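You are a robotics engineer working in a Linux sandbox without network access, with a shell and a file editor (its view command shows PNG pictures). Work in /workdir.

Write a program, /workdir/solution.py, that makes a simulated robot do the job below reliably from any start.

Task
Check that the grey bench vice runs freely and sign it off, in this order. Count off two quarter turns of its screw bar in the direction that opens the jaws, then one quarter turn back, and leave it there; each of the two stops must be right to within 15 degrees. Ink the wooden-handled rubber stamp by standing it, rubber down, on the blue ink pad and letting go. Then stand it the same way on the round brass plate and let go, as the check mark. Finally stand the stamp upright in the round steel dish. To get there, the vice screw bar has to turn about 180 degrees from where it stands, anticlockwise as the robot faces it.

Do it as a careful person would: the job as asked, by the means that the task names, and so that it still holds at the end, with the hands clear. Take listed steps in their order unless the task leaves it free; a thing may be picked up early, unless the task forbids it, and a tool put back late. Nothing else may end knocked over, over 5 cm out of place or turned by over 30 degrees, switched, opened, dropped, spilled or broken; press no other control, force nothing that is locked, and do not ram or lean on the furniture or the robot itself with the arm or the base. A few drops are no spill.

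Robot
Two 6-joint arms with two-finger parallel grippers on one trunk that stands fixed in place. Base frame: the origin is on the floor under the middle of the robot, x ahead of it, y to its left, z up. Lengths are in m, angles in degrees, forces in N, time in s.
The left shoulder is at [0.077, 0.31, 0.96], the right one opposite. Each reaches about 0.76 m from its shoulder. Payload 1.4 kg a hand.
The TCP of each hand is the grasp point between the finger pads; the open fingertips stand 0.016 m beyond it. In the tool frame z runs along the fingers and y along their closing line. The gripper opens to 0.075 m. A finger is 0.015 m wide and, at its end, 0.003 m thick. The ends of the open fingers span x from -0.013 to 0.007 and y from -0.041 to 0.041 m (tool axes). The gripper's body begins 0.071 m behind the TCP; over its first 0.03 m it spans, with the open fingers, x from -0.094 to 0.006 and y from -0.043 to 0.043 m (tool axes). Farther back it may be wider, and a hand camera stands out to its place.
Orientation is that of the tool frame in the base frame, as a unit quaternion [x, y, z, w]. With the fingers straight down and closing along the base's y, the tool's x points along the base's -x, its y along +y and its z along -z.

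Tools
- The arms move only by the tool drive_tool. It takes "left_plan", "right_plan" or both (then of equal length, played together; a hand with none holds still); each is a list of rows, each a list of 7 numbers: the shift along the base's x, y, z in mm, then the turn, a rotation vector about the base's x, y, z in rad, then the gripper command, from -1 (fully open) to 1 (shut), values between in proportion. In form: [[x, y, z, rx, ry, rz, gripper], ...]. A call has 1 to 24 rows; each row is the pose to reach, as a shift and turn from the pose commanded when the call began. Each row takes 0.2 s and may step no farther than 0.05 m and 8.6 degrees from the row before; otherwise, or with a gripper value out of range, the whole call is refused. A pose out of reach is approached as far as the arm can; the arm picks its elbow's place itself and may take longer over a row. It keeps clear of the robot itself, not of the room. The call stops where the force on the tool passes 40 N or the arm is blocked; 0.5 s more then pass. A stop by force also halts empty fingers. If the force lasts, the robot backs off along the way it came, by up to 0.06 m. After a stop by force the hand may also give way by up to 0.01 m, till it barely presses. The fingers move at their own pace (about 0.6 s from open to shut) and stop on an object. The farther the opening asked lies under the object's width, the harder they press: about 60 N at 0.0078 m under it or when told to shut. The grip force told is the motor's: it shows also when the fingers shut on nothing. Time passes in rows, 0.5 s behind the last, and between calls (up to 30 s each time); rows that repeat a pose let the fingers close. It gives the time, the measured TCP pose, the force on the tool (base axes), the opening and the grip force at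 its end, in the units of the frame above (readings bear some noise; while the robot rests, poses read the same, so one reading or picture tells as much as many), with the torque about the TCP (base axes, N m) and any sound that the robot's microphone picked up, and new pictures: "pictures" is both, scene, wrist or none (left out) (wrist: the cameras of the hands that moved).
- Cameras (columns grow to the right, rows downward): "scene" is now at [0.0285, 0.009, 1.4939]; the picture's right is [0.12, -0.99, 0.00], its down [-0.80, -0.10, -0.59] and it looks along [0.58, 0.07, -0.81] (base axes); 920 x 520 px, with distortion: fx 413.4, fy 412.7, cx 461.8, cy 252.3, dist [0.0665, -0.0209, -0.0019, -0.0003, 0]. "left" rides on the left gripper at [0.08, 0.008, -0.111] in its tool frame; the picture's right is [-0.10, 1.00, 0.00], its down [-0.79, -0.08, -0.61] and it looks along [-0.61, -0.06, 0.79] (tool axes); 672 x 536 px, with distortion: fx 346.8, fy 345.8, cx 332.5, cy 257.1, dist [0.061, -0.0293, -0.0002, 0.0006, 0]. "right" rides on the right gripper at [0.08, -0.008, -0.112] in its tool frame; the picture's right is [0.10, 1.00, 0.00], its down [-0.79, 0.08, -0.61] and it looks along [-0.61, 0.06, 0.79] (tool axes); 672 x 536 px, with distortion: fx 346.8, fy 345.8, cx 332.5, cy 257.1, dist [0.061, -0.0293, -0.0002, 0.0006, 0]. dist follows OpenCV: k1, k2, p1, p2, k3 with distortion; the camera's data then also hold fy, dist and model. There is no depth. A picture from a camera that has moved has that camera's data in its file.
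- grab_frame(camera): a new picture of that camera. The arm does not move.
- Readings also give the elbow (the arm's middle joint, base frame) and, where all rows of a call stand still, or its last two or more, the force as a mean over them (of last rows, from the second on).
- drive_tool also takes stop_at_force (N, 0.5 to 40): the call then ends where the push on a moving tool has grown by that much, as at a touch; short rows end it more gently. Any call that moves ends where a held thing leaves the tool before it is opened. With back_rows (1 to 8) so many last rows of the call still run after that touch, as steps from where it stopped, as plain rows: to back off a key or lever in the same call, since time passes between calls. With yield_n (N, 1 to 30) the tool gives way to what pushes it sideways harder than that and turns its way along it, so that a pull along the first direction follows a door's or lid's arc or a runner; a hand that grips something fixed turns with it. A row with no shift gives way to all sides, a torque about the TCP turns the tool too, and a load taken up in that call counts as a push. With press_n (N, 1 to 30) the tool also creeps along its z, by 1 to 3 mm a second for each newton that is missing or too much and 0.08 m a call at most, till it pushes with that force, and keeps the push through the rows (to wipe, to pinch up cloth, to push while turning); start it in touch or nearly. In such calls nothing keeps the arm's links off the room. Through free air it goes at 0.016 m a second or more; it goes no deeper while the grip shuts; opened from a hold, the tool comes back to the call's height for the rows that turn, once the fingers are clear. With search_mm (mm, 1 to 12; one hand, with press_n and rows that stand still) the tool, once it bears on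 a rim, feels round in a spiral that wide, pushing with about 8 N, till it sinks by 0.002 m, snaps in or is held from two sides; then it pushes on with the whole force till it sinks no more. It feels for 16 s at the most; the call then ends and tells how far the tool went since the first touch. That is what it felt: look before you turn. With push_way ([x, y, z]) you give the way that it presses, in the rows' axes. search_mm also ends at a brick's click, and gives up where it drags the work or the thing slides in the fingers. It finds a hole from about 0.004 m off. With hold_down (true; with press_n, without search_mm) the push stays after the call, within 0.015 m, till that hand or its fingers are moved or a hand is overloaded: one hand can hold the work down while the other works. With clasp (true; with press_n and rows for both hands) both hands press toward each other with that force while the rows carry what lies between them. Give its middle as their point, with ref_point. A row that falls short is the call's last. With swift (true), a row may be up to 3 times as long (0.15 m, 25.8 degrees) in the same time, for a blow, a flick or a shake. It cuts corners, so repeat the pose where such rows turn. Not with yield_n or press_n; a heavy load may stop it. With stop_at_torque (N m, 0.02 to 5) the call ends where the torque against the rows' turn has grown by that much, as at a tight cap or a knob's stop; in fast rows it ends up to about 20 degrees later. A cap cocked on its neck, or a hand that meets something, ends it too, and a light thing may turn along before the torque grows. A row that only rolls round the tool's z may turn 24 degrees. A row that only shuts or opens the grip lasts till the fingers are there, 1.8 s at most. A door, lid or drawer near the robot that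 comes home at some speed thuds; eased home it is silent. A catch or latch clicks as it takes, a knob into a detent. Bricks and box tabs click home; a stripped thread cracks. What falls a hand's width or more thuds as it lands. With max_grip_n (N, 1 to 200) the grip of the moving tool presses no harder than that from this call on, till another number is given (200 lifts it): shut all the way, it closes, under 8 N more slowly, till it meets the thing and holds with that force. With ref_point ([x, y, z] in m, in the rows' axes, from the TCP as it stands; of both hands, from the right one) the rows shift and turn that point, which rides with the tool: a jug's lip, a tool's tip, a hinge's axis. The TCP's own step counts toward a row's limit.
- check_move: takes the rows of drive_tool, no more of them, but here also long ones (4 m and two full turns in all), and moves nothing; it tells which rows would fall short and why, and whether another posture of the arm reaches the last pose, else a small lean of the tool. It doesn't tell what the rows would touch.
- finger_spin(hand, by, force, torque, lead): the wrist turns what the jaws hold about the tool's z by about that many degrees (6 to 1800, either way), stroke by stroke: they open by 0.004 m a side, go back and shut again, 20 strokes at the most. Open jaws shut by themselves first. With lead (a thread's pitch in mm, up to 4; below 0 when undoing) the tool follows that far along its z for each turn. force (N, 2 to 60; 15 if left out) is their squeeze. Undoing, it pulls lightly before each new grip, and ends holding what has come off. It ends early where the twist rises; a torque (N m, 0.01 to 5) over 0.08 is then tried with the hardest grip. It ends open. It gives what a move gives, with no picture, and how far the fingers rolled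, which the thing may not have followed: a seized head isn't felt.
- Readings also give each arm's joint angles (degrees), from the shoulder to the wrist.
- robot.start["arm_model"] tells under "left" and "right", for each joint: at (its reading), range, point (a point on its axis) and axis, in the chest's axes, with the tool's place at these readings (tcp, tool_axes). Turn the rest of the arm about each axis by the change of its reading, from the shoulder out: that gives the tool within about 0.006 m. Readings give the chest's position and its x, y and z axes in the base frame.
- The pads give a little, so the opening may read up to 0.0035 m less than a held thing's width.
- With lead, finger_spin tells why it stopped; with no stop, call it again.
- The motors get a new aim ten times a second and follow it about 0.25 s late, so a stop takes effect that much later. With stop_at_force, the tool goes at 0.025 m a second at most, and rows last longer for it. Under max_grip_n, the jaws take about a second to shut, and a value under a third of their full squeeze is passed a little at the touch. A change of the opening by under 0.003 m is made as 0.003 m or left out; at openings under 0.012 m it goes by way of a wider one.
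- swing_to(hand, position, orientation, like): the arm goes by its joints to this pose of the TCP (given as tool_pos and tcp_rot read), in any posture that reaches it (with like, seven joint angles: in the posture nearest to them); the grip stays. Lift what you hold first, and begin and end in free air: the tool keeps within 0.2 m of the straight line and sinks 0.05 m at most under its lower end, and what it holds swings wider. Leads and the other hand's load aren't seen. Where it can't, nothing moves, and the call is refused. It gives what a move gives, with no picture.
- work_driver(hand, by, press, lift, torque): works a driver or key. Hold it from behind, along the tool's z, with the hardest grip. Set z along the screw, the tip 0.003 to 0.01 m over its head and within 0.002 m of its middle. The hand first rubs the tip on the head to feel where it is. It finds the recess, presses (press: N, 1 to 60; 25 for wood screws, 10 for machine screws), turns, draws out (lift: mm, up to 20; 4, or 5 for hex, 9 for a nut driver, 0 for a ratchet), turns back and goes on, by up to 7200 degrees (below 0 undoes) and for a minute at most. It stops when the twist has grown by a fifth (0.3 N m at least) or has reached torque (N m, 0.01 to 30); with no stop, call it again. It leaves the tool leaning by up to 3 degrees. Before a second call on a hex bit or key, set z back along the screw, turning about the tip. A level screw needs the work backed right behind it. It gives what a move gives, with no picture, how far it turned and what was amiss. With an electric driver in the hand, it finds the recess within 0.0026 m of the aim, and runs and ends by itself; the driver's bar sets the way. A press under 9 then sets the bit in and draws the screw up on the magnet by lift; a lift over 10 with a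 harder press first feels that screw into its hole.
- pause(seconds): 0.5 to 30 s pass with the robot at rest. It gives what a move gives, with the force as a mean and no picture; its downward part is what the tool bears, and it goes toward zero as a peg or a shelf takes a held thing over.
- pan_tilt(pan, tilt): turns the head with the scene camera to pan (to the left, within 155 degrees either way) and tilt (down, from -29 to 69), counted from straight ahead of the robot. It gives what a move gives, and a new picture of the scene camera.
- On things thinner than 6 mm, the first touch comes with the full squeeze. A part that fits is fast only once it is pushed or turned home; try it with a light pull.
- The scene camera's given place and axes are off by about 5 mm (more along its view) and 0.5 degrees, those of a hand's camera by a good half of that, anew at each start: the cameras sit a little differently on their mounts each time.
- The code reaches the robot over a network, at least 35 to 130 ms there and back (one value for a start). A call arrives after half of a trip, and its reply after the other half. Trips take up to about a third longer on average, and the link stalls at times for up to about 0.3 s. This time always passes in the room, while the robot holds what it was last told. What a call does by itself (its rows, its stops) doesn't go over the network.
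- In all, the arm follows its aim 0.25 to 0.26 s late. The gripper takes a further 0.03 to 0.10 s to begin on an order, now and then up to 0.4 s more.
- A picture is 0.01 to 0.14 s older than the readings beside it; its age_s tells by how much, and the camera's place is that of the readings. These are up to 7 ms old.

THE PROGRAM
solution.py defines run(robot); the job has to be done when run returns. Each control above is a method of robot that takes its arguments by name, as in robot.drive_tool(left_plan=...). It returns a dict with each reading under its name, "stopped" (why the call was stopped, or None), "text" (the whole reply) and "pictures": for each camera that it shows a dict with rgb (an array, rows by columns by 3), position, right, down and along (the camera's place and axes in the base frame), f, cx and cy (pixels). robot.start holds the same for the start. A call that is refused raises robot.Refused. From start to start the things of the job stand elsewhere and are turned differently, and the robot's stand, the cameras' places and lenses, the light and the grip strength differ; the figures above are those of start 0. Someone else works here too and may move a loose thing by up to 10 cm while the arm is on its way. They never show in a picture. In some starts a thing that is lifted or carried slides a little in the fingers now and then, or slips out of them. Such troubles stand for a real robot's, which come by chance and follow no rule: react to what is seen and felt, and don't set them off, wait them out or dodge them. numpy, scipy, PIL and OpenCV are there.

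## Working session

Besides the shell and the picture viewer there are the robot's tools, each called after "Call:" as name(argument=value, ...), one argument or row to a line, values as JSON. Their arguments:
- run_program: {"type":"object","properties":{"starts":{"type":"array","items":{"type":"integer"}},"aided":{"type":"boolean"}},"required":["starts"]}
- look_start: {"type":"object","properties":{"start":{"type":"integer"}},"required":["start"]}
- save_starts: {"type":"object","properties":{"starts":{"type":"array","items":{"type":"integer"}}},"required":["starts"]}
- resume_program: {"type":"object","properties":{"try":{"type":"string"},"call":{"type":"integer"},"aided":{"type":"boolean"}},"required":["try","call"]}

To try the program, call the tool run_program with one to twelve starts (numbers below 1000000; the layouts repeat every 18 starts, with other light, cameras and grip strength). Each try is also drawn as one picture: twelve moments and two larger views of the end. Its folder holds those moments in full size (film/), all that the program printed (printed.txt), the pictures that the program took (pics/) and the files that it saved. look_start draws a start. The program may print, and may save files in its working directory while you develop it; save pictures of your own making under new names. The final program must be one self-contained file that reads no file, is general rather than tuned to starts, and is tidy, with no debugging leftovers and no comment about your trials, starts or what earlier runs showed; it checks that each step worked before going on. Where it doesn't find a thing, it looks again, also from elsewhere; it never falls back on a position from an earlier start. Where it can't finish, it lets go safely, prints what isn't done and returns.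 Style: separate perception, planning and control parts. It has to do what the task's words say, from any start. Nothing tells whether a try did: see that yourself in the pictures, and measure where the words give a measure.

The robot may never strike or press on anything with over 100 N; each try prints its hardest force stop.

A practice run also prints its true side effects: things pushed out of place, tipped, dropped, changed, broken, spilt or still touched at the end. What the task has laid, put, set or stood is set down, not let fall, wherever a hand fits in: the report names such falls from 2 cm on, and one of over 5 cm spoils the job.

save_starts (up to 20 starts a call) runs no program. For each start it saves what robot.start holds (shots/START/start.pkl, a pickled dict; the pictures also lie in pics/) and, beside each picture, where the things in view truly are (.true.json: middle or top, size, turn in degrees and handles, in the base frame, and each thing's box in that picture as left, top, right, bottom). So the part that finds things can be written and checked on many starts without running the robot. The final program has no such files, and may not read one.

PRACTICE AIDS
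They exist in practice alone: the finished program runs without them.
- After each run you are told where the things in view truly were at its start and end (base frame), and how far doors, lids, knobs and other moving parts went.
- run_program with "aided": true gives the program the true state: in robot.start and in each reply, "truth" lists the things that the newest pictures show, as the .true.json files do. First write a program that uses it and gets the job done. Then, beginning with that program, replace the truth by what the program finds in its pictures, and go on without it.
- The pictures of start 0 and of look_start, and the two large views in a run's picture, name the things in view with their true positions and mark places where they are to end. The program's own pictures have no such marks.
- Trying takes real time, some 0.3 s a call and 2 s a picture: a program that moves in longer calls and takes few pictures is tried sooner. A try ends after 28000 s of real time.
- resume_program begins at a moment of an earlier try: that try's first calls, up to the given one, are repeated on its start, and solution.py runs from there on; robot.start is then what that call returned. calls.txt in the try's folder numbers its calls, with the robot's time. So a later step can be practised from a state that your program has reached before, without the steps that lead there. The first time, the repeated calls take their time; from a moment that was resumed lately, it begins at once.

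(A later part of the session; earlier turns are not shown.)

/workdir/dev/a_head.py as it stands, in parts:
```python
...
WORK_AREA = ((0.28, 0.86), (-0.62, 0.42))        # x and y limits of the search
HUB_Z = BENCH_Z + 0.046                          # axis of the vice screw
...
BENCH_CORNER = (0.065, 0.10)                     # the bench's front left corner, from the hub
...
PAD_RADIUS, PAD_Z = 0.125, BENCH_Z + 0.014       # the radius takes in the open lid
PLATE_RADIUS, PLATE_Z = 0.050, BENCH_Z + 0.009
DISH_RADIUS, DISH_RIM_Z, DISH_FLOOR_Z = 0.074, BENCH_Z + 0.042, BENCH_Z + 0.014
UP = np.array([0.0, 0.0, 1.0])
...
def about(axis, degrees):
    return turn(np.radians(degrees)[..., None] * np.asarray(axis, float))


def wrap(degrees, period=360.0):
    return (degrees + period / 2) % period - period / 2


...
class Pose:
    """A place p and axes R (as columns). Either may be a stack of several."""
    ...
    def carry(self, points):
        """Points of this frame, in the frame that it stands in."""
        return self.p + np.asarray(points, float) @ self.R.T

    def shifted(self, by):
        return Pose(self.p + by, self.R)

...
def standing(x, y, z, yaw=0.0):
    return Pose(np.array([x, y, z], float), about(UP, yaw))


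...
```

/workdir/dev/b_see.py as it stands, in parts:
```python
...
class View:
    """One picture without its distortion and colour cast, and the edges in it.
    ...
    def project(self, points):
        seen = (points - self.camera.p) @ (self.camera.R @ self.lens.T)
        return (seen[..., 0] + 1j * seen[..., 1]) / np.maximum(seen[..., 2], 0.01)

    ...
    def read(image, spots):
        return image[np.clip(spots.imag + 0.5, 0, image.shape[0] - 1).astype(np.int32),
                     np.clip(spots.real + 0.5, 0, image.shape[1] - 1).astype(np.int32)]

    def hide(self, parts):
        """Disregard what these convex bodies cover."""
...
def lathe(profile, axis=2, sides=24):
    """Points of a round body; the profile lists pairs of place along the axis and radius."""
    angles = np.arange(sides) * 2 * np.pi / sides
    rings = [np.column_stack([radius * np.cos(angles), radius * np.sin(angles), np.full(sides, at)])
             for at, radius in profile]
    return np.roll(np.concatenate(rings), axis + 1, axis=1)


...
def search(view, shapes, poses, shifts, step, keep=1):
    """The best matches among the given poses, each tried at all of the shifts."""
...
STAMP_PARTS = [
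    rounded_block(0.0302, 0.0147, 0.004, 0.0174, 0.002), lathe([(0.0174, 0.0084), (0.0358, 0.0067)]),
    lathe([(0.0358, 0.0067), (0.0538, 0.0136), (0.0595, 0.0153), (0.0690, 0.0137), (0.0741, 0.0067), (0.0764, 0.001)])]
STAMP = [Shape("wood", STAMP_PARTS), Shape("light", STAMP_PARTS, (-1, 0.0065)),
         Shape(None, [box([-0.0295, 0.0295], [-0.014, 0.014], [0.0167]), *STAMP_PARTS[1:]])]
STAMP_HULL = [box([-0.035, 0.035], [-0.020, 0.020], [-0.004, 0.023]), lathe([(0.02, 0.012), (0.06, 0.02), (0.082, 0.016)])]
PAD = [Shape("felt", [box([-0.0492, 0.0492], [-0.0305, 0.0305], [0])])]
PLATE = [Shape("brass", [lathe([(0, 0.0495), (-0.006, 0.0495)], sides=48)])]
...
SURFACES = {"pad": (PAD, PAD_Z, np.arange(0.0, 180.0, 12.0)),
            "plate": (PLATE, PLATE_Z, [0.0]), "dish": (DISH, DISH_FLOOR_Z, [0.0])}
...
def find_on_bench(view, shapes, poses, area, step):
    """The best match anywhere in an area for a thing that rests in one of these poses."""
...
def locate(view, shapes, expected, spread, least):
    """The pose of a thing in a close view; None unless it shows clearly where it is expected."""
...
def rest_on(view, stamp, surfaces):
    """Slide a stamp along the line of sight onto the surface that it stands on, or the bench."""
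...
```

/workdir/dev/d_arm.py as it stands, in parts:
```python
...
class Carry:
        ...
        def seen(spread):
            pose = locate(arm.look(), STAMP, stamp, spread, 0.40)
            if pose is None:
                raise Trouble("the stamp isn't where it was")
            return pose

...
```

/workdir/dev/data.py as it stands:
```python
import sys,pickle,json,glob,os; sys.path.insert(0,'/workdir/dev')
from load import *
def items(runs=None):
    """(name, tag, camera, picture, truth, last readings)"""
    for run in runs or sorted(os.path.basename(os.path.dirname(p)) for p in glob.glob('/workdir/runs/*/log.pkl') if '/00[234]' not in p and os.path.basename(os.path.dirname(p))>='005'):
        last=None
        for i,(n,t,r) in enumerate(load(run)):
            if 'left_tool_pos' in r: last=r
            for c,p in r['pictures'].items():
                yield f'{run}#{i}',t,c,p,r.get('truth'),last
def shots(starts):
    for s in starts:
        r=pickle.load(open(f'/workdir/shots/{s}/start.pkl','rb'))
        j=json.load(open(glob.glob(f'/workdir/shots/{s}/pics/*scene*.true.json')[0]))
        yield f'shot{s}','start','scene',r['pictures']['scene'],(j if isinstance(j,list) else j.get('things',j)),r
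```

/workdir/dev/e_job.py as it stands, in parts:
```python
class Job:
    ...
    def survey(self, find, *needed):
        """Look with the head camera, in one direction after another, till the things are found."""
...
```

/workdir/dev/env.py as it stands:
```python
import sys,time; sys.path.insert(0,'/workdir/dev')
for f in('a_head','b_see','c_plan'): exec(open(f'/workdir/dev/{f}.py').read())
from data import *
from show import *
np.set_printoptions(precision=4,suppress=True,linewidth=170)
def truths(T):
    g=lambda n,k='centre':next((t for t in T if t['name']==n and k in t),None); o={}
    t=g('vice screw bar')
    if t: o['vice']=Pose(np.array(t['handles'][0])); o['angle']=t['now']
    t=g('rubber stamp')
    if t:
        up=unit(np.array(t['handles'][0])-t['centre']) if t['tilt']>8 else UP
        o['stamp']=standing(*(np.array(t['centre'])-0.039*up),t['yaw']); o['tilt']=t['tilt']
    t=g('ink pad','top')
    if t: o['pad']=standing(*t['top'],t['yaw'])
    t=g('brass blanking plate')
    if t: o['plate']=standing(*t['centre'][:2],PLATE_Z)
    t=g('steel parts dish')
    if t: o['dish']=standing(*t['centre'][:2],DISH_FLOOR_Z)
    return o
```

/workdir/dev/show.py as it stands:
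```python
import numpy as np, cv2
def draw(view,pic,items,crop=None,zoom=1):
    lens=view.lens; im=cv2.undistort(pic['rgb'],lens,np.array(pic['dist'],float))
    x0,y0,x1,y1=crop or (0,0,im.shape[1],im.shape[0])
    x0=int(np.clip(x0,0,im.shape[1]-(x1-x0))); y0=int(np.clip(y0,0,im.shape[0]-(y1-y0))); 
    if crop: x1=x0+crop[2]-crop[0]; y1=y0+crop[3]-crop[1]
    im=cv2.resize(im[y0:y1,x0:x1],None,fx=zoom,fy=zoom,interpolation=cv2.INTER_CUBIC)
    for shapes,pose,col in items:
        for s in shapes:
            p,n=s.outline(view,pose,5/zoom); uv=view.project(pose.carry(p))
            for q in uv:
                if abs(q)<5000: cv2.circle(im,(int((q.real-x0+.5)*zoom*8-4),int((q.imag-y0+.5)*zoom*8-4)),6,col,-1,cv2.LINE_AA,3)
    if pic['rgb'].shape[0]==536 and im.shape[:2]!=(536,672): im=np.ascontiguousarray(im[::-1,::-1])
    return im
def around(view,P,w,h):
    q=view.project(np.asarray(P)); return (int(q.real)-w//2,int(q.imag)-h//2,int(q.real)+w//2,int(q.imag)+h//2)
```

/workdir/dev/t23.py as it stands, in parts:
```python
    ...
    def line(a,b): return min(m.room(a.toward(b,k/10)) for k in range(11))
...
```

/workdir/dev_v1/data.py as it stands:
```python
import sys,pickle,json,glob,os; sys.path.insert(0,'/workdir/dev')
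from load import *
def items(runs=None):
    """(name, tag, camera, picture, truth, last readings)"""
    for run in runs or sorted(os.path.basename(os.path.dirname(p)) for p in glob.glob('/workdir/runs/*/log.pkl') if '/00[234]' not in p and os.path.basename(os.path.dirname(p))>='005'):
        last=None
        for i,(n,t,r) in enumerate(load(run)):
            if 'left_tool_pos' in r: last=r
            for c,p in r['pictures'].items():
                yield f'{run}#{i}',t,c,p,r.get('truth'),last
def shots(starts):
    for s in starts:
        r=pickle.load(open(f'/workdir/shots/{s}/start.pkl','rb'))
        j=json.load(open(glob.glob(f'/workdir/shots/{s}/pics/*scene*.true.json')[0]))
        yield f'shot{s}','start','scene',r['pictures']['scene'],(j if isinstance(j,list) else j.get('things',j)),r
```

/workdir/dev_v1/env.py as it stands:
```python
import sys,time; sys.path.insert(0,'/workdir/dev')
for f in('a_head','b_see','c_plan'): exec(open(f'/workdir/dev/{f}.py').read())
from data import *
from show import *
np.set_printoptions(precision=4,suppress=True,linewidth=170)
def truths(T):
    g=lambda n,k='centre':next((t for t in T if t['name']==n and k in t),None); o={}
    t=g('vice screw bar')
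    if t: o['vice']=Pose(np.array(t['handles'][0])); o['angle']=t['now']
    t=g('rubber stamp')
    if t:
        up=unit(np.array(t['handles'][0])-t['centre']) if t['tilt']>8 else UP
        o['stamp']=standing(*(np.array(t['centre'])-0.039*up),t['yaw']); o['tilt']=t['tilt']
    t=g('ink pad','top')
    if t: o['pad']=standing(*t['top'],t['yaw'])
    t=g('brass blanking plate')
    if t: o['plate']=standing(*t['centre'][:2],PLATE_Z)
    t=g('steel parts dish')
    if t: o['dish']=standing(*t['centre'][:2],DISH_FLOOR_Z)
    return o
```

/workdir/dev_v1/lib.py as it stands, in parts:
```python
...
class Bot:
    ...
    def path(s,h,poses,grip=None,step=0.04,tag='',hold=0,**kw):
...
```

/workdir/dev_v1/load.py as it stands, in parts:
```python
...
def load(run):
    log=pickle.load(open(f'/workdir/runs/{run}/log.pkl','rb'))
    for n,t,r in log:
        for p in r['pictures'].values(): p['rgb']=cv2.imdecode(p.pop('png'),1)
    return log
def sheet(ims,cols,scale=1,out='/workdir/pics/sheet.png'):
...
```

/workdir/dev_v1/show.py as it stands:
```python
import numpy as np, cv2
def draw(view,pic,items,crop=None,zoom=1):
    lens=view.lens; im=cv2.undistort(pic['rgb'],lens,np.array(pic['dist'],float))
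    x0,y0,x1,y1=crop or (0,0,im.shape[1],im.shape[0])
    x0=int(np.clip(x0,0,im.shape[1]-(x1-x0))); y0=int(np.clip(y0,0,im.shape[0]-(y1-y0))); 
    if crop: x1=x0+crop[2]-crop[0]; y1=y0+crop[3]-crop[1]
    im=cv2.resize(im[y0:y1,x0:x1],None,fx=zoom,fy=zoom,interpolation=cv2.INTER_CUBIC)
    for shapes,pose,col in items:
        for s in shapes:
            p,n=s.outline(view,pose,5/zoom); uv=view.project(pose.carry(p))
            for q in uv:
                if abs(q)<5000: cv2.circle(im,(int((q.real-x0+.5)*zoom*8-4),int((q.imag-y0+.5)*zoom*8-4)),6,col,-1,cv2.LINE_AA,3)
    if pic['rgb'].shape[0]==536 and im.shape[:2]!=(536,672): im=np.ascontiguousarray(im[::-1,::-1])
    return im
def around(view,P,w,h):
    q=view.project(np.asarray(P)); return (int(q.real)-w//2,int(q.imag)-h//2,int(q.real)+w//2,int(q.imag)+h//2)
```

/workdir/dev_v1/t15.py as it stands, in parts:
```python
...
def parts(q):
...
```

```bash
cd /workdir && cat > dev/t42.py <<'E'
import glob,re,os,numpy as np
rows=[]
for d in sorted(glob.glob('/workdir/runs/01[3-9]*')+glob.glob('/workdir/runs/0[2-9]*')):
    if not os.path.exists(d+'/trace.txt'): continue
    tr=open(d+'/trace.txt').read(); L=tr.split('\n'); s=int(d.split('start')[1])
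    big=[]
    for l in L:
        if 'set_down.sight' in l:
            m=re.search(r'stamp ([\d.]+) d(\[[^\]]*\]) r(\[[^\]]*\])',l)
            if m and (np.abs(eval(m[2])).max()>3 or np.abs(eval(m[3])).max()>4): big.append(l.split()[0]+' '+m[0][6:])
    st=re.search(r'stand_stamp.survey.*stamp [\d.]+ ([-\d.]+),([-\d.]+) y(-?\d+)',tr)
    a=[l for l in L if 'sight.look' in l and 'angle' in l and 'set_down' not in l]
    leads=re.findall(r'lead (-?\d+):(-?\d+) r(\d+) x(-?\d+) g([\d.]+)',a[0]); seen=re.findall(r'angle (-?\d+)>(-?[\d.]+)',a[1])
    rows.append((s%18,s,st.groups(),leads[0][1:3],leads[-1][:3],seen[-1][1],big))
for r in sorted(rows): print(*r)
E
python3 dev/t42.py | tr -d "'" | cut -c1-200
```

```text
0 108 (0.639, -0.146, 14) (88, 78) (181, 181, 78) 181.7 []
0 306 (0.642, -0.160, 15) (87, 81) (181, 182, 87) 183.8 []
1 19 (0.615, -0.185, 81) (88, 72) (180, 179, 77) 178.2 [#44 0.66 d[4,0,0] r[1,-2,-1]]
1 109 (0.607, -0.198, 84) (88, 73) (180, 181, 82) 178.2 []
1 307 (0.606, -0.185, 79) (89, 69) (181, 183, 79) 179.2 []
2 110 (0.656, -0.104, -1) (91, 79) (182, 182, 90) 183.0 [#109 0.51 d[4,-4,0] r[-1,0,0], #133 0.50 d[0,-5,1] r[0,-1,0]]
2 128 (0.639, -0.110, -2) (88, 78) (181, 181, 90) 182.3 []
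2 308 (0.647, -0.103, -2) (86, 71) (180, 180, 83) 178.0 []
3 21 (0.610, -0.153, 22) (89, 63) (180, 182, 65) 174.1 [#76 0.48 d[-4,3,0] r[1,0,-4]]
3 111 (0.596, -0.152, 25) (89, 68) (183, 180, 66) 181.8 []
3 309 (0.608, -0.162, 26) (94, 69) (181, 184, 72) 182.5 []
4 202 (0.636, -0.189, 149) (87, 78) (182, 181, 75) 182.8 []
4 310 (0.649, -0.193, 146) (88, 79) (182, 184, 85) 179.1 []
5 131 (0.693, -0.111, 159) (88, 73) (183, 182, 72) 177.6 []
5 203 (0.683, -0.103, 160) (88, 78) (188, 182, 73) 181.9 []
5 311 (0.692, -0.100, 161) (86, 76) (183, 181, 72) 178.7 []
6 24 (0.659, -0.158, 56) (85, 75) (184, 182, 67) 180.2 []
6 204 (0.657, -0.161, 57) (87, 75) (183, 181, 73) 178.7 []
7 205 (0.618, -0.074, 147) (88, 74) (180, 180, 74) 177.9 []
10 28 (0.627, -0.050, 81) (87, 74) (181, 181, 74) 179.6 []
10 100 (0.633, -0.051, 79) (86, 79) (184, 182, 78) 181.9 []
11 29 (0.579, -0.139, 92) (87, 76) (181, 180, 71) 178.9 []
11 101 (0.580, -0.126, 90) (87, 74) (186, 183, 65) 183.3 []
12 102 (0.602, -0.151, 4) (87, 79) (181, 181, 81) 181.2 []
12 120 (0.626, -0.146, 6) (87, 76) (181, 184, 79) 181.5 []
12 300 (0.606, -0.155, 4) (85, 80) (189, 184, 66) 188.0 []
13 31 (0.611, -0.097, 113) (91, 73) (181, 183, 84) 177.7 []
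13 103 (0.613, -0.093, 114) (92, 69) (181, 184, 80) 179.2 []
13 301 (0.607, -0.089, 109) (89, 70) (181, 185, 85) 179.5 []
14 14 (0.649, -0.048, 133) (82, 76) (92, 82, 76) 94.9 [#54 0.66 d[4,-1,0] r[0,0,0]]
14 104 (0.655, -0.047, 127) (87, 77) (181, 183, 73) 181.0 [#49 0.69 d[0,-4,0] r[0,0,1]]
14 122 (0.658, -0.050, 133) (84, 79) (181, 182, 79) 180.4 []
14 302 (0.656, -0.048, 132) (87, 74) (181, 182, 70) 179.8 []
15 33 (0.620, -0.082, 62) (89, 77) (181, 182, 82) 180.6 []
15 105 (0.617, -0.082, 60) (89, 75) (184, 181, 72) 183.7 []
15 303 (0.608, -0.081, 63) (90, 75) (183, 181, 79) 181.5 []
16 34 (0.572, -0.127, 76) (85, 81) (186, 182, 76) 183.8 []
16 106 (0.573, -0.114, 80) (86, 78) (185, 180, 74) 182.2 [#43 0.65 d[-1,4,0] r[-1,0,0], #66 0.66 d[-2,4,1] r[0,-1,0], #94 0.66 d[0,4,0] r[0,-1,0]]
16 304 (0.582, -0.120, 77) (85, 76) (183, 181, 78) 179.9 []
17 17 (0.593, -0.055, 5) (82, 78) (91, 82, 78) 115.9 []
17 107 (0.613, -0.058, 6) (89, 74) (181, 180, 77) 178.9 []
17 305 (0.606, -0.060, 6) (90, 75) (181, 184, 80) 180.6 []
```

```bash
cd /workdir && grep -E "set_down|pick_up|STOP" runs/011_start2/trace.txt | cut -c1-230; cat dev/load.py; sed -n 1,200p dev/t29.py
```

```text
import pickle, cv2, numpy as np
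def load(run):
    log=pickle.load(open(f'/workdir/runs/{run}/log.pkl','rb'))
    for n,t,r in log:
        for p in r['pictures'].values(): p['rgb']=cv2.imdecode(p.pop('png'),1)
    return log
def sheet(ims,cols,scale=1,out='/workdir/pics/sheet.png'):
    L=[]
    for tag,im in ims:
        if im.shape[:2]==(536,672): im=im[::-1,::-1]
        im=cv2.resize(np.ascontiguousarray(im[...,::-1]),None,fx=scale,fy=scale,interpolation=cv2.INTER_AREA if scale<1 else cv2.INTER_CUBIC)
        cv2.putText(im,tag,(4,14),0,0.45,(0,255,0),1); L.append(im)
    H=max(i.shape[0] for i in L); W=max(i.shape[1] for i in L)
    g=np.zeros((H*((len(L)+cols-1)//cols),W*cols,3),np.uint8)
    for k,i in enumerate(L): g[k//cols*H:k//cols*H+i.shape[0],k%cols*W:k%cols*W+i.shape[1]]=i
    cv2.imwrite(out,g)
exec(open('dev/env.py').read())
for name,tag,c,p,T,r in shots(range(18)):
    if int(name[4:])%2!=int(sys.argv[1]): continue
    tr=truths(T); M={h:Kinematics(r,h) for h in('left','right')}; v=View(p)
    L=Layout(**{k:tr[k] for k in('vice','stamp','pad','plate','dish')})
    corner=L.vice.p[:2]+BENCH_CORNER; area=((corner[0],WORK_AREA[0][1]),(WORK_AREA[1][0],corner[1])); v.hide([L.stamp.carry(q) for q in STAMP_HULL])
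    L.bare,L.clutter=map_bench(v,area,[L.pad,L.plate,L.dish,L.vice.shifted([.11,0,0])]); out=f'{name:7s}'
    for n in('pad','plate','dish'):
        for k in range(4):
            t0=time.time(); X=plan_transfer(M,L,getattr(L,n),n=='pad'); m=M[X.hand]; h=carry_height(L,L.stamp.p,X.goal.p)
            a=knob_grasp(L.stamp.p*[1,1,0]+(h+KNOB_Z)*UP,X.axes); b=knob_grasp(X.goal.p*[1,1,0]+(h+KNOB_Z)*UP,about(UP,X.goal.yaw-L.stamp.yaw)@X.axes)
            way=[a.toward(b,s/12) for s in range(13)]; g=knob_grasp(L.stamp.p+KNOB_Z*UP,X.axes); e=knob_grasp(X.goal.p+KNOB_Z*UP,b.R)
            sw=m.sweep(park_pose(m),overhead(g))+m.sweep(overhead(e),park_pose(m))
            hd=lambda R:np.degrees(np.arctan2(R[1,2],R[0,2]))
            out+=f" | {X.hand[0]}{'' if X.final else '*%.2f'%np.linalg.norm(X.goal.p-L.stamp.p)} t{np.degrees(np.arccos(-X.axes[2,2])):.0f} h{hd(a.R):.0f}>{hd(b.R):.0f} z{1000*h:.0f} r{min(m.room(q) for q in way):.0f} c{1000*min(clearance(q,L) for q in way+[g,e]+sw):.0f}"+(f" {time.time()-t0:.0f}s" if time.time()-t0>1 else '')
            L.stamp=X.goal
            if X.final: break
    print(out,flush=True)grep: runs/011_start2/trace.txt: No such file or directory
```

Call:
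save_starts(
  starts=[400,401,402,403,404,405,406,407,408,409,410,411,412,413,414,415,416,417,418,419],
)

```text
shots/400: start.pkl, pics/000_scene.true.json, pics/000_right.true.json, pics/000_left.true.json
shots/401: start.pkl, pics/000_scene.true.json, pics/000_right.true.json, pics/000_left.true.json
shots/402: start.pkl, pics/000_scene.true.json, pics/000_right.true.json, pics/000_left.true.json
shots/403: start.pkl, pics/000_scene.true.json, pics/000_right.true.json, pics/000_left.true.json
shots/404: start.pkl, pics/000_scene.true.json, pics/000_right.true.json, pics/000_left.true.json
shots/405: start.pkl, pics/000_scene.true.json, pics/000_right.true.json, pics/000_left.true.json
shots/406: start.pkl, pics/000_scene.true.json, pics/000_right.true.json, pics/000_left.true.json
shots/407: start.pkl, pics/000_scene.true.json, pics/000_right.true.json, pics/000_left.true.json
shots/408: start.pkl, pics/000_scene.true.json, pics/000_right.true.json, pics/000_left.true.json
shots/409: start.pkl, pics/000_scene.true.json, pics/000_right.true.json, pics/000_left.true.json
shots/410: start.pkl, pics/000_scene.true.json, pics/000_right.true.json, pics/000_left.true.json
shots/411: start.pkl, pics/000_scene.true.json, pics/000_right.true.json, pics/000_left.true.json
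shots/412: start.pkl, pics/000_scene.true.json, pics/000_right.true.json, pics/000_left.true.json
shots/413: start.pkl, pics/000_scene.true.json, pics/000_right.true.json, pics/000_left.true.json
shots/414: start.pkl, pics/000_scene.true.json, pics/000_right.true.json, pics/000_left.true.json
shots/415: start.pkl, pics/000_scene.true.json, pics/000_right.true.json, pics/000_left.true.json
shots/416: start.pkl, pics/000_scene.true.json, pics/000_right.true.json, pics/000_left.true.json
shots/417: start.pkl, pics/000_scene.true.json, pics/000_right.true.json, pics/000_left.true.json
shots/418: start.pkl, pics/000_scene.true.json, pics/000_right.true.json, pics/000_left.true.json
shots/419: start.pkl, pics/000_scene.true.json, pics/000_right.true.json, pics/000_left.true.json
```

Call:
save_starts(
  starts=[420,421,422,423,424,425,426,427,428,429,430,431,432,433,434,435,436,437,438,439],
)

```text
shots/420: start.pkl, pics/000_scene.true.json, pics/000_right.true.json, pics/000_left.true.json
shots/421: start.pkl, pics/000_scene.true.json, pics/000_right.true.json, pics/000_left.true.json
shots/422: start.pkl, pics/000_scene.true.json, pics/000_right.true.json, pics/000_left.true.json
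shots/423: start.pkl, pics/000_scene.true.json, pics/000_right.true.json, pics/000_left.true.json
shots/424: start.pkl, pics/000_scene.true.json, pics/000_right.true.json, pics/000_left.true.json
shots/425: start.pkl, pics/000_scene.true.json, pics/000_right.true.json, pics/000_left.true.json
shots/426: start.pkl, pics/000_scene.true.json, pics/000_right.true.json, pics/000_left.true.json
shots/427: start.pkl, pics/000_scene.true.json, pics/000_right.true.json, pics/000_left.true.json
shots/428: start.pkl, pics/000_scene.true.json, pics/000_right.true.json, pics/000_left.true.json
shots/429: start.pkl, pics/000_scene.true.json, pics/000_right.true.json, pics/000_left.true.json
shots/430: start.pkl, pics/000_scene.true.json, pics/000_right.true.json, pics/000_left.true.json
shots/431: start.pkl, pics/000_scene.true.json, pics/000_right.true.json, pics/000_left.true.json
shots/432: start.pkl, pics/000_scene.true.json, pics/000_right.true.json, pics/000_left.true.json
shots/433: start.pkl, pics/000_scene.true.json, pics/000_right.true.json, pics/000_left.true.json
shots/434: start.pkl, pics/000_scene.true.json, pics/000_right.true.json, pics/000_left.true.json
shots/435: start.pkl, pics/000_scene.true.json, pics/000_right.true.json, pics/000_left.true.json
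shots/436: start.pkl, pics/000_scene.true.json, pics/000_right.true.json, pics/000_left.true.json
shots/437: start.pkl, pics/000_scene.true.json, pics/000_right.true.json, pics/000_left.true.json
shots/438: start.pkl, pics/000_scene.true.json, pics/000_right.true.json, pics/000_left.true.json
shots/439: start.pkl, pics/000_scene.true.json, pics/000_right.true.json, pics/000_left.true.json
```

Call:
save_starts(
  starts=[440,441,442,443,444,445,446,447,448,449,450,451,452,453,454,455,456,457,458,459],
)

```text
shots/440: start.pkl, pics/000_scene.true.json, pics/000_right.true.json, pics/000_left.true.json
shots/441: start.pkl, pics/000_scene.true.json, pics/000_right.true.json, pics/000_left.true.json
shots/442: start.pkl, pics/000_scene.true.json, pics/000_right.true.json, pics/000_left.true.json
shots/443: start.pkl, pics/000_scene.true.json, pics/000_right.true.json, pics/000_left.true.json
shots/444: start.pkl, pics/000_scene.true.json, pics/000_right.true.json, pics/000_left.true.json
shots/445: start.pkl, pics/000_scene.true.json, pics/000_right.true.json, pics/000_left.true.json
shots/446: start.pkl, pics/000_scene.true.json, pics/000_right.true.json, pics/000_left.true.json
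shots/447: start.pkl, pics/000_scene.true.json, pics/000_right.true.json, pics/000_left.true.json
shots/448: start.pkl, pics/000_scene.true.json, pics/000_right.true.json, pics/000_left.true.json
shots/449: start.pkl, pics/000_scene.true.json, pics/000_right.true.json, pics/000_left.true.json
shots/450: start.pkl, pics/000_scene.true.json, pics/000_right.true.json, pics/000_left.true.json
shots/451: start.pkl, pics/000_scene.true.json, pics/000_right.true.json, pics/000_left.true.json
shots/452: start.pkl, pics/000_scene.true.json, pics/000_right.true.json, pics/000_left.true.json
shots/453: start.pkl, pics/000_scene.true.json, pics/000_right.true.json, pics/000_left.true.json
shots/454: start.pkl, pics/000_scene.true.json, pics/000_right.true.json, pics/000_left.true.json
shots/455: start.pkl, pics/000_scene.true.json, pics/000_right.true.json, pics/000_left.true.json
shots/456: start.pkl, pics/000_scene.true.json, pics/000_right.true.json, pics/000_left.true.json
shots/457: start.pkl, pics/000_scene.true.json, pics/000_right.true.json, pics/000_left.true.json
shots/458: start.pkl, pics/000_scene.true.json, pics/000_right.true.json, pics/000_left.true.json
shots/459: start.pkl, pics/000_scene.true.json, pics/000_right.true.json, pics/000_left.true.json
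```

```bash
cd /workdir && cat > dev/t43.py <<'E'
# margins of the head-camera detections in all logged surveys
import glob,re,os,numpy as np
S={}
for d in sorted(glob.glob('/workdir/runs/01[3-9]*')+glob.glob('/workdir/runs/0[2-9]*')):
    if not os.path.exists(d+'/trace.txt'): continue
    for l in open(d+'/trace.txt'):
        if 'survey' in l:
            i=l.split()[0]
            v=[float(x) for x in re.findall(r'vice (\d\.\d+)',l)]
            if v: S.setdefault('vice',[]).append((max(v),os.path.basename(d)[9:]+i))
            for k,s in re.findall(r'(pad|plate|dish|stamp) (\d\.\d+)',l): S.setdefault(k,[]).append((float(s),os.path.basename(d)[9:]+i))
for k,v in S.items(): print(k,len(v),'median',np.median([a for a,b in v]),' '.join(f'{a}:{b}' for a,b in sorted(v)[:16]))
E
python3 dev/t43.py
```

```text
vice 42 median 0.65 0.61:105#5 0.61:29#5 0.62:101#5 0.62:306#5 0.63:103#5 0.63:204#5 0.63:205#5 0.63:300#5 0.63:33#5 0.64:106#5 0.64:109#5 0.64:120#5 0.64:17#5 0.64:19#5 0.64:24#5 0.64:301#5
pad 278 median 0.91 0.62:104#81 0.62:104#82 0.66:302#76 0.66:302#77 0.69:110#97 0.69:110#98 0.69:122#87 0.69:19#57 0.7:122#86 0.7:205#59 0.7:205#60 0.7:306#57 0.7:306#58 0.71:103#56 0.71:19#79 0.71:19#80
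plate 278 median 0.83 0.47:307#108 0.47:307#33 0.47:307#57 0.48:307#58 0.5:307#60 0.51:307#31 0.52:307#32 0.52:307#59 0.56:307#34 0.56:309#109 0.56:309#31 0.56:309#54 0.57:307#61 0.57:307#84 0.57:307#85 0.57:309#55
dish 278 median 0.76 0.62:307#33 0.63:307#31 0.63:307#60 0.64:307#57 0.64:307#84 0.64:307#85 0.65:307#108 0.65:307#34 0.65:307#58 0.65:307#59 0.66:307#32 0.66:307#61 0.67:108#102 0.68:311#134 0.69:111#107 0.7:33#103
stamp 278 median 0.86 0.4:304#108 0.4:304#109 0.41:304#107 0.45:304#106 0.45:309#109 0.46:304#110 0.47:307#108 0.55:307#85 0.57:106#105 0.58:307#31 0.58:307#32 0.58:307#33 0.58:307#84 0.6:109#120 0.61:19#134 0.61:307#60
```

```bash
cd /workdir && cat > dev/t40.py <<'E'
exec(open('/workdir/dev/env.py').read())
ims=[]
for a in sys.argv[1:]:
    run,i=a.split(':')
    p=load(run)[int(i)][2]['pictures']['scene'] if run!='shot' else next(shots([i]))[3]; v=View(p)
    c=v.project(np.array([0.55,-0.15,0.86])); x,y=int(c.real),int(c.imag); s=np.s_[y-70:y+60,x-130:x+150]
    rgb=cv2.undistort(p['rgb'],v.lens,np.array(p['dist'],float))[s]
    w=(255*np.dstack([v.cues[k][s] for k in('wood','brass','felt')])).astype(np.uint8)
    ims.append(cv2.resize(np.hstack([rgb,w]),None,fx=2.2,fy=2.2,interpolation=cv2.INTER_CUBIC))
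cv2.imwrite('/workdir/pics/sheet.png',np.vstack(ims)[...,::-1])
E
python3 dev/t40.py 017_start307:31 017_start307:108 017_start309:109 015_start106:105
```

```text
(no output)
```

View /workdir/pics/sheet.png

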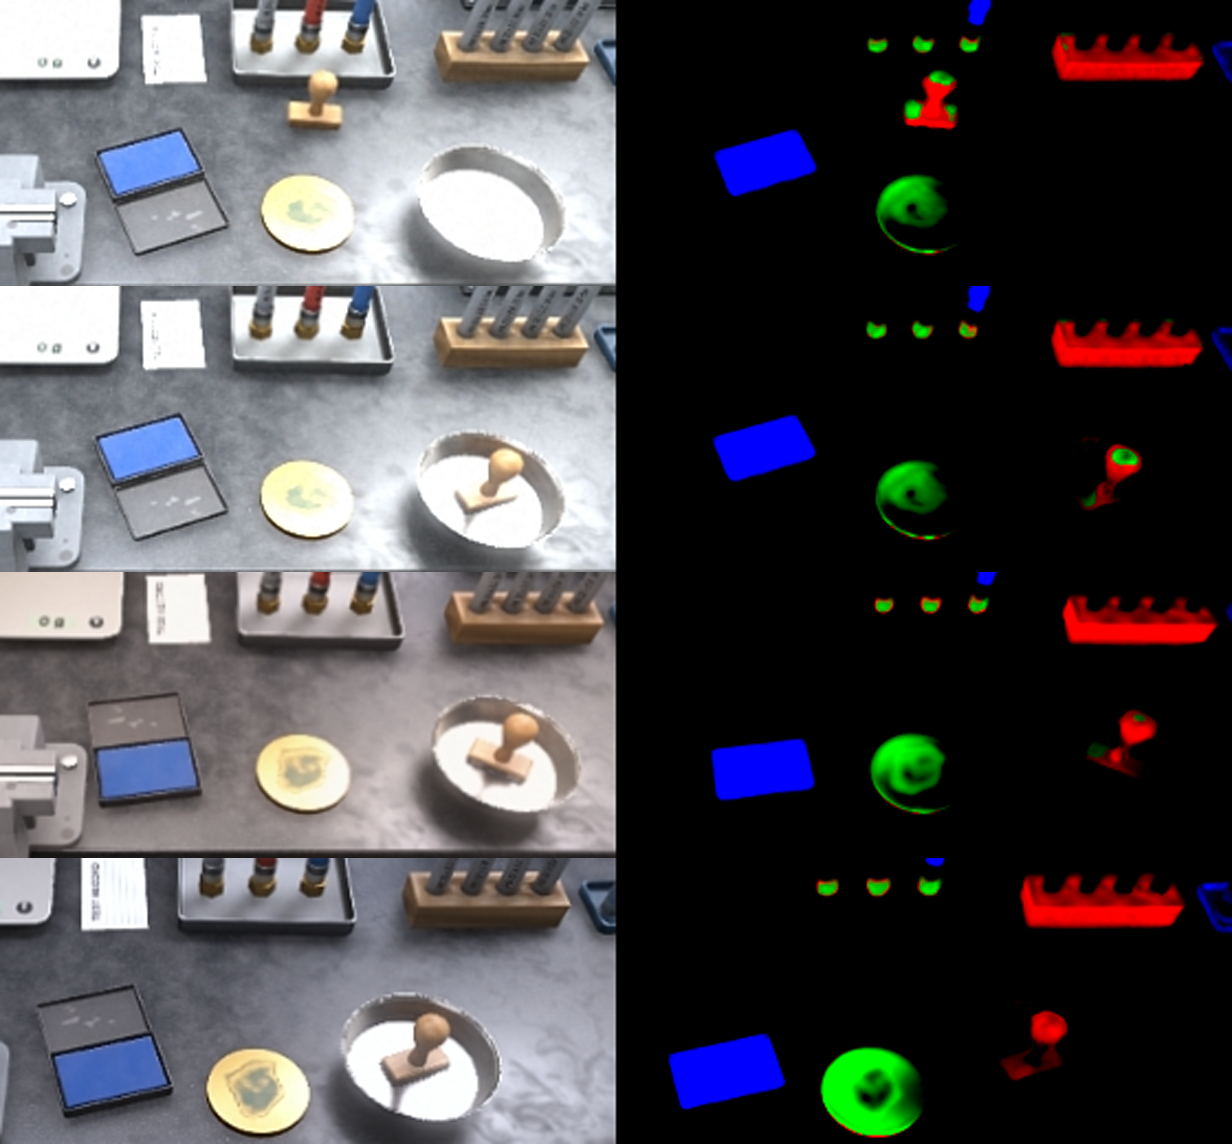

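```bash
cd /workdir && cat > dev/mkset.py <<'E'
# data set of head pictures with reference poses (fitted near the truth or the logged result)
exec(open('/workdir/dev/env.py').read())
import re
out=[]
def fit(v,shapes,pose):
    return locate(v,shapes,pose,(0.008,0.008,0.0005,.3,.3,4.0),0.0) or pose
for d in sorted(glob.glob('/workdir/runs/01[3-7]*')):
    run=os.path.basename(d); log=load(run); last=None
    L={int(l.split()[0][1:]):l for l in open(d+'/trace.txt') if l.startswith('#')}
    vl=[l for l in L.values() if 'work_vice.survey' in l][-1]; m=max(re.findall(r'vice (\d\.\d+) ([-\d.]+),([-\d.]+)',vl)); vice=standing(float(m[1]),float(m[2]),HUB_Z)
    for i,(n,t,r) in enumerate(log):
        if n!='pan_tilt' or 'stand_stamp' not in t: continue
        f={k:(float(s),float(x),float(y),float(a or 0)) for k,s,x,y,a in re.findall(r'(pad|plate|dish|stamp) (\d\.\d+) ([-\d.]+),([-\d.]+)(?: y(-?\d+))?',L[i])}
        P={k:standing(f[k][1],f[k][2],z,f[k][3]) for k,z in(('pad',PAD_Z),('plate',PLATE_Z),('dish',DISH_FLOOR_Z),('stamp',PLATE_Z))}
        p=r['pictures']['scene']
        if run.endswith('304') and i>=106: P['stamp']=Pose(P['dish'].p+[.003,.002,0],about(UP,111.))
        else: P['stamp']=rest_on(View(p),P['stamp'],[P[k] for k in SURFACES])
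        if last is not None and np.linalg.norm(last-P['stamp'].p)<.008 and i-li==1 and not run.endswith(('304','307')): continue
        last,li=P['stamp'].p,i; P['vice']=vice
        out.append((f'{run[9:]}#{i}',{**p,'rgb':cv2.imencode('.png',p['rgb'])[1]},{k:(q.p,q.R) for k,q in P.items()}))
for name,tag,c,p,T,r in shots(list(range(18))+list(range(400,460))):
    tr=truths(T); v=View(p); P={k:tr[k] for k in('vice','stamp','pad','plate','dish') if k in tr}
    if len(P)<5: print('skip',name); continue
    sh=fit(v,PAD,P['pad']).p-P['pad'].p
    P={k:q.shifted(sh*[1,1,0]) for k,q in P.items()}
    out.append((name,{**p,'rgb':cv2.imencode('.png',p['rgb'])[1]},{k:(q.p,q.R) for k,q in P.items()}))
pickle.dump(out,open('/workdir/dev/heads.pkl','wb')); print(len(out))
E
time python3 dev/mkset.py
cat >> dev/env.py <<'E'
def heads(part=None):
    for k,(n,p,P) in enumerate(pickle.load(open('/workdir/dev/heads.pkl','rb'))):
        if part is None or k%2==int(part): yield n,{**p,'rgb':cv2.imdecode(p['rgb'],1)},{k:Pose(*q) for k,q in P.items()}
def mask(v,parts,grow=0):
    m=np.zeros(v.valid.shape,np.uint8)
    for part in parts:
        s=v.project(part); cv2.fillConvexPoly(m,cv2.convexHull(np.round(np.column_stack([s.real,s.imag])).astype(np.int32)),1)
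    k=np.ones((2*abs(grow)+1,)*2,np.uint8)
    return (cv2.dilate(m,k) if grow>0 else cv2.erode(m,k))>0
E
cat > dev/t44.py <<'E'
exec(open('/workdir/dev/env.py').read())
D={k:[] for k in('wood','brass','felt','rest')}
for n,p,P in heads():
    if n.startswith('shot'): continue
    v=View(p); rgb=cv2.GaussianBlur(cv2.undistort(p['rgb'],v.lens,np.array(p['dist'],float)).astype(np.float32),(0,0),.7)
    logs=np.log(rgb+10); cast=np.mean((logs[...,0]-logs[...,1])+1j*(logs[...,1]-logs[...,2])-v.tint)
    sp=[P['stamp'].carry(q) for q in STAMP_PARTS]; big=mask(v,sp,3); pl=[P['plate'].carry(PLATE[0].parts[0])]; pa=[P['pad'].carry(PAD[0].parts[0])]
    M=dict(wood=mask(v,sp,-1),brass=mask(v,pl,-2)&~big&~mask(v,[P['plate'].carry(lathe([(0,.033)]))]),felt=mask(v,pa,-2)&~big,
           rest=(mask(v,sp,12)|mask(v,pl,10)|mask(v,pa,8))&~big&~mask(v,pl,3)&~mask(v,pa,3))
    for k,m in M.items():
        x=rgb[m]; x=x[np.random.permutation(len(x))[:150]]; D[k].append(np.column_stack([x,np.full(len(x),cast.real),np.full(len(x),cast.imag)]))
pickle.dump({k:np.concatenate(x) for k,x in D.items()},open('/workdir/dev/pix.pkl','wb'))
E
time python3 dev/t44.py
cat > dev/t45.py <<'E'
import pickle,numpy as np,cv2
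D=pickle.load(open('/workdir/dev/pix.pkl','rb')); C=dict(wood=(0,0,1),brass=(0,1,0),felt=(1,.3,0),rest=(.6,.6,.6))
def bal(x):
    g=np.exp(np.column_stack([-x[:,3],0*x[:,3],x[:,4]])); g/=g.min(1,keepdims=True); return np.minimum((x[:,:3]+10)*g-10,255)
def old(x): l=np.log(x[:,:3]+10); return l[:,0]-l[:,1]-x[:,3]+1j*(l[:,1]-l[:,2]-x[:,4])
def lin(x,k=80): b=bal(x); return (b[:,0]-b[:,1]+1j*(b[:,1]-b[:,2]))/(np.minimum(b.mean(1),k)+10)
rows=[]
for f in(old,lin):
  ims=[]
  for lo,hi in((0,90),(90,180),(180,256)):
    im=np.zeros((400,400,3))
    for k,x in D.items():
        x=x[(x[:,:3].mean(1)>=lo)&(x[:,:3].mean(1)<hi)]; t=f(x)*(1 if f is old else .6); h=np.histogram2d(-t.imag,t.real,400,[[-.8,.4],[-.4,.8]])[0]
        im+=np.log1p(cv2.GaussianBlur(h,(0,0),1)*8)[...,None]*np.array(C[k])*70
    im=np.clip(im,0,255).astype(np.uint8); cv2.line(im,(133,0),(133,400),(90,90,90)); cv2.line(im,(0,267),(400,267),(90,90,90))
    for r in(.1,.2,.4): cv2.circle(im,(133,267),int(r*333),(90,90,90))
    cv2.putText(im,f'{f.__name__} {lo}-{hi}',(200,390),0,.5,(255,255,255)); ims.append(im)
  rows.append(np.hstack(ims))
cv2.imwrite('/workdir/pics/sheet.png',np.vstack(rows))
x=D['rest']; print(np.percentile(x[:,3],[0,5,50,95,100]),np.percentile(x[:,4],[0,5,50,95,100]))
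E
python3 dev/t45.py
```

```text
278
[-0.02667749 -0.02497383  0.00622744  0.06856586  0.11264462] [-0.0881279  -0.06653273 -0.02450524  0.00557141  0.02608285]
real	0m43.947s
user	0m43.120s
sys	0m1.984s

real	0m17.535s
user	0m18.155s
sys	0m1.002s
```

View /workdir/pics/sheet.png

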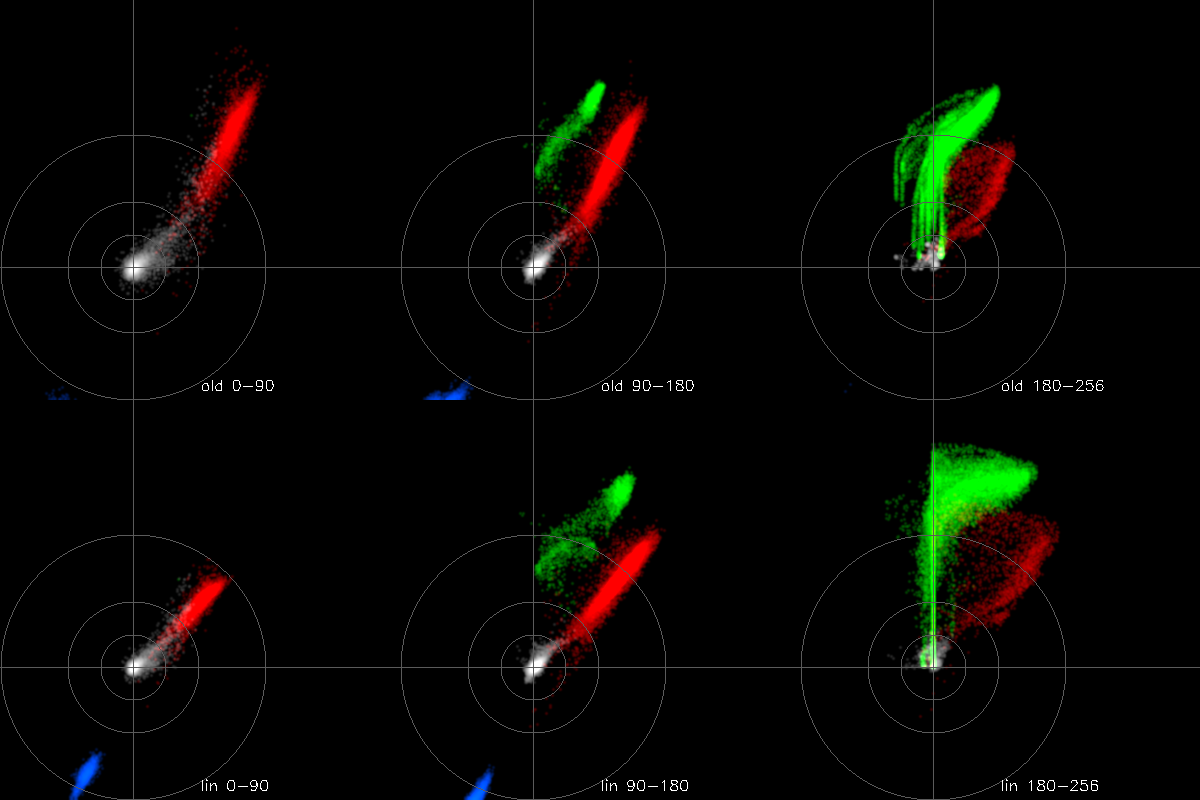

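```bash
cd /workdir && cp -r dev dev_v16 && rm -f dev_v16/*.pkl && cat > dev/t46.py <<'E'
# usage: t46.py part variant   true and false scores of the colour detectors on head pictures
exec(open('/workdir/dev/env.py').read())
if len(sys.argv)>2: exec(open(sys.argv[2]).read())
R=[]
for n,p,P in heads(sys.argv[1]):
    corner=P['vice'].p[:2]+BENCH_CORNER; area=((corner[0],WORK_AREA[0][1]),(WORK_AREA[1][0],corner[1])); row={}
    for k in('stamp','plate'):
        v=View(p)
        if k=='stamp': f=lambda:find_on_bench(v,STAMP[:1],[standing(0,0,PLATE_Z,y) for y in np.arange(0,180,15.)],area,.004)
        else: f=lambda:find_on_bench(v,SURFACES[k][0],[standing(0,0,SURFACES[k][1],y) for y in SURFACES[k][2]],area,.005)
        m=f(); q=rest_on(v,m.pose,[P[s] for s in SURFACES]) if k=='stamp' else m.pose
        e=1000*np.linalg.norm(q.p-P[k].p); a=abs(wrap(q.yaw-P[k].yaw,180))*(k=='stamp')
        v.hide([P[k].carry(part) for part in (STAMP_HULL if k=='stamp' else [lathe([(0.003,.06),(-.01,.06)])])]); 
        row[k]=(m.score,e,a,f().score)
    R.append((n,row))
pickle.dump(R,open(f'/tmp/r{sys.argv[1]}.pkl','wb'))
E
cat > dev/t46.sh <<'E'
cd /workdir; export OMP_NUM_THREADS=1; python3 dev/t46.py 0 $1 & python3 dev/t46.py 1 $1; wait
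python3 - <<'P'
import pickle,numpy as np
R=pickle.load(open('/tmp/r0.pkl','rb'))+pickle.load(open('/tmp/r1.pkl','rb'))
for k in R[0][1]:
  for shot in (False,True):
    X=[(n,r[k]) for n,r in R if n.startswith('shot')==shot]; A=np.array([x for n,x in X])
    print(k,'shots' if shot else 'runs','true',np.percentile(A[:,0],[0,2,5,20,50]).round(2),'false',np.percentile(A[:,3],[50,95,100]).round(2),'err',np.percentile(A[:,1],[50,95]).round(1),'yaw',np.percentile(A[:,2],[50,95]).round(1))
    print('   low',' '.join(f'{n}:{x[0]:.2f}' for n,x in sorted(X,key=lambda t:t[1][0])[:7]),'| wrong',' '.join(f'{n}:{x[1]:.0f}mm{x[2]:.0f}°' for n,x in X if x[1]>10 or x[2]>12)[:300])
P
E
time sh dev/t46.sh
```

```text
stamp runs true [0.4  0.45 0.58 0.79 0.86] false [0.42 0.45 0.47] err [0.4 0.9] yaw [0.3 6.4]
   low 304#108:0.40 304#109:0.40 304#107:0.42 304#106:0.45 309#109:0.45 304#110:0.45 307#108:0.47 | wrong 100#55:1mm14° 304#107:286mm7° 304#109:244mm67° 21#60:2mm15° 304#106:281mm10° 304#108:229mm23° 304#110:281mm11°
stamp shots true [0.83 0.84 0.85 0.85 0.86] false [0.44 0.52 0.54] err [4.2 8.6] yaw [1.5 6.4]
   low shot423:0.83 shot427:0.83 shot420:0.84 shot426:0.85 shot436:0.85 shot441:0.85 shot434:0.85 | wrong shot432:10mm6°
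plate runs true [0.47 0.5  0.56 0.73 0.83] false [0.1  0.19 0.26] err [0.4 0.6] yaw [0. 0.]
   low 307#33:0.47 307#57:0.47 307#108:0.47 307#58:0.48 307#60:0.50 307#31:0.52 307#32:0.52 | wrong 
plate shots true [0.63 0.65 0.68 0.78 0.89] false [0.08 0.21 0.29] err [3.5 6.1] yaw [0. 0.]
   low shot433:0.63 shot453:0.64 shot12:0.65 shot434:0.68 shot2:0.68 shot407:0.73 shot447:0.73 | wrong 
real	1m34.810s
user	3m4.706s
sys	0m1.725s
```

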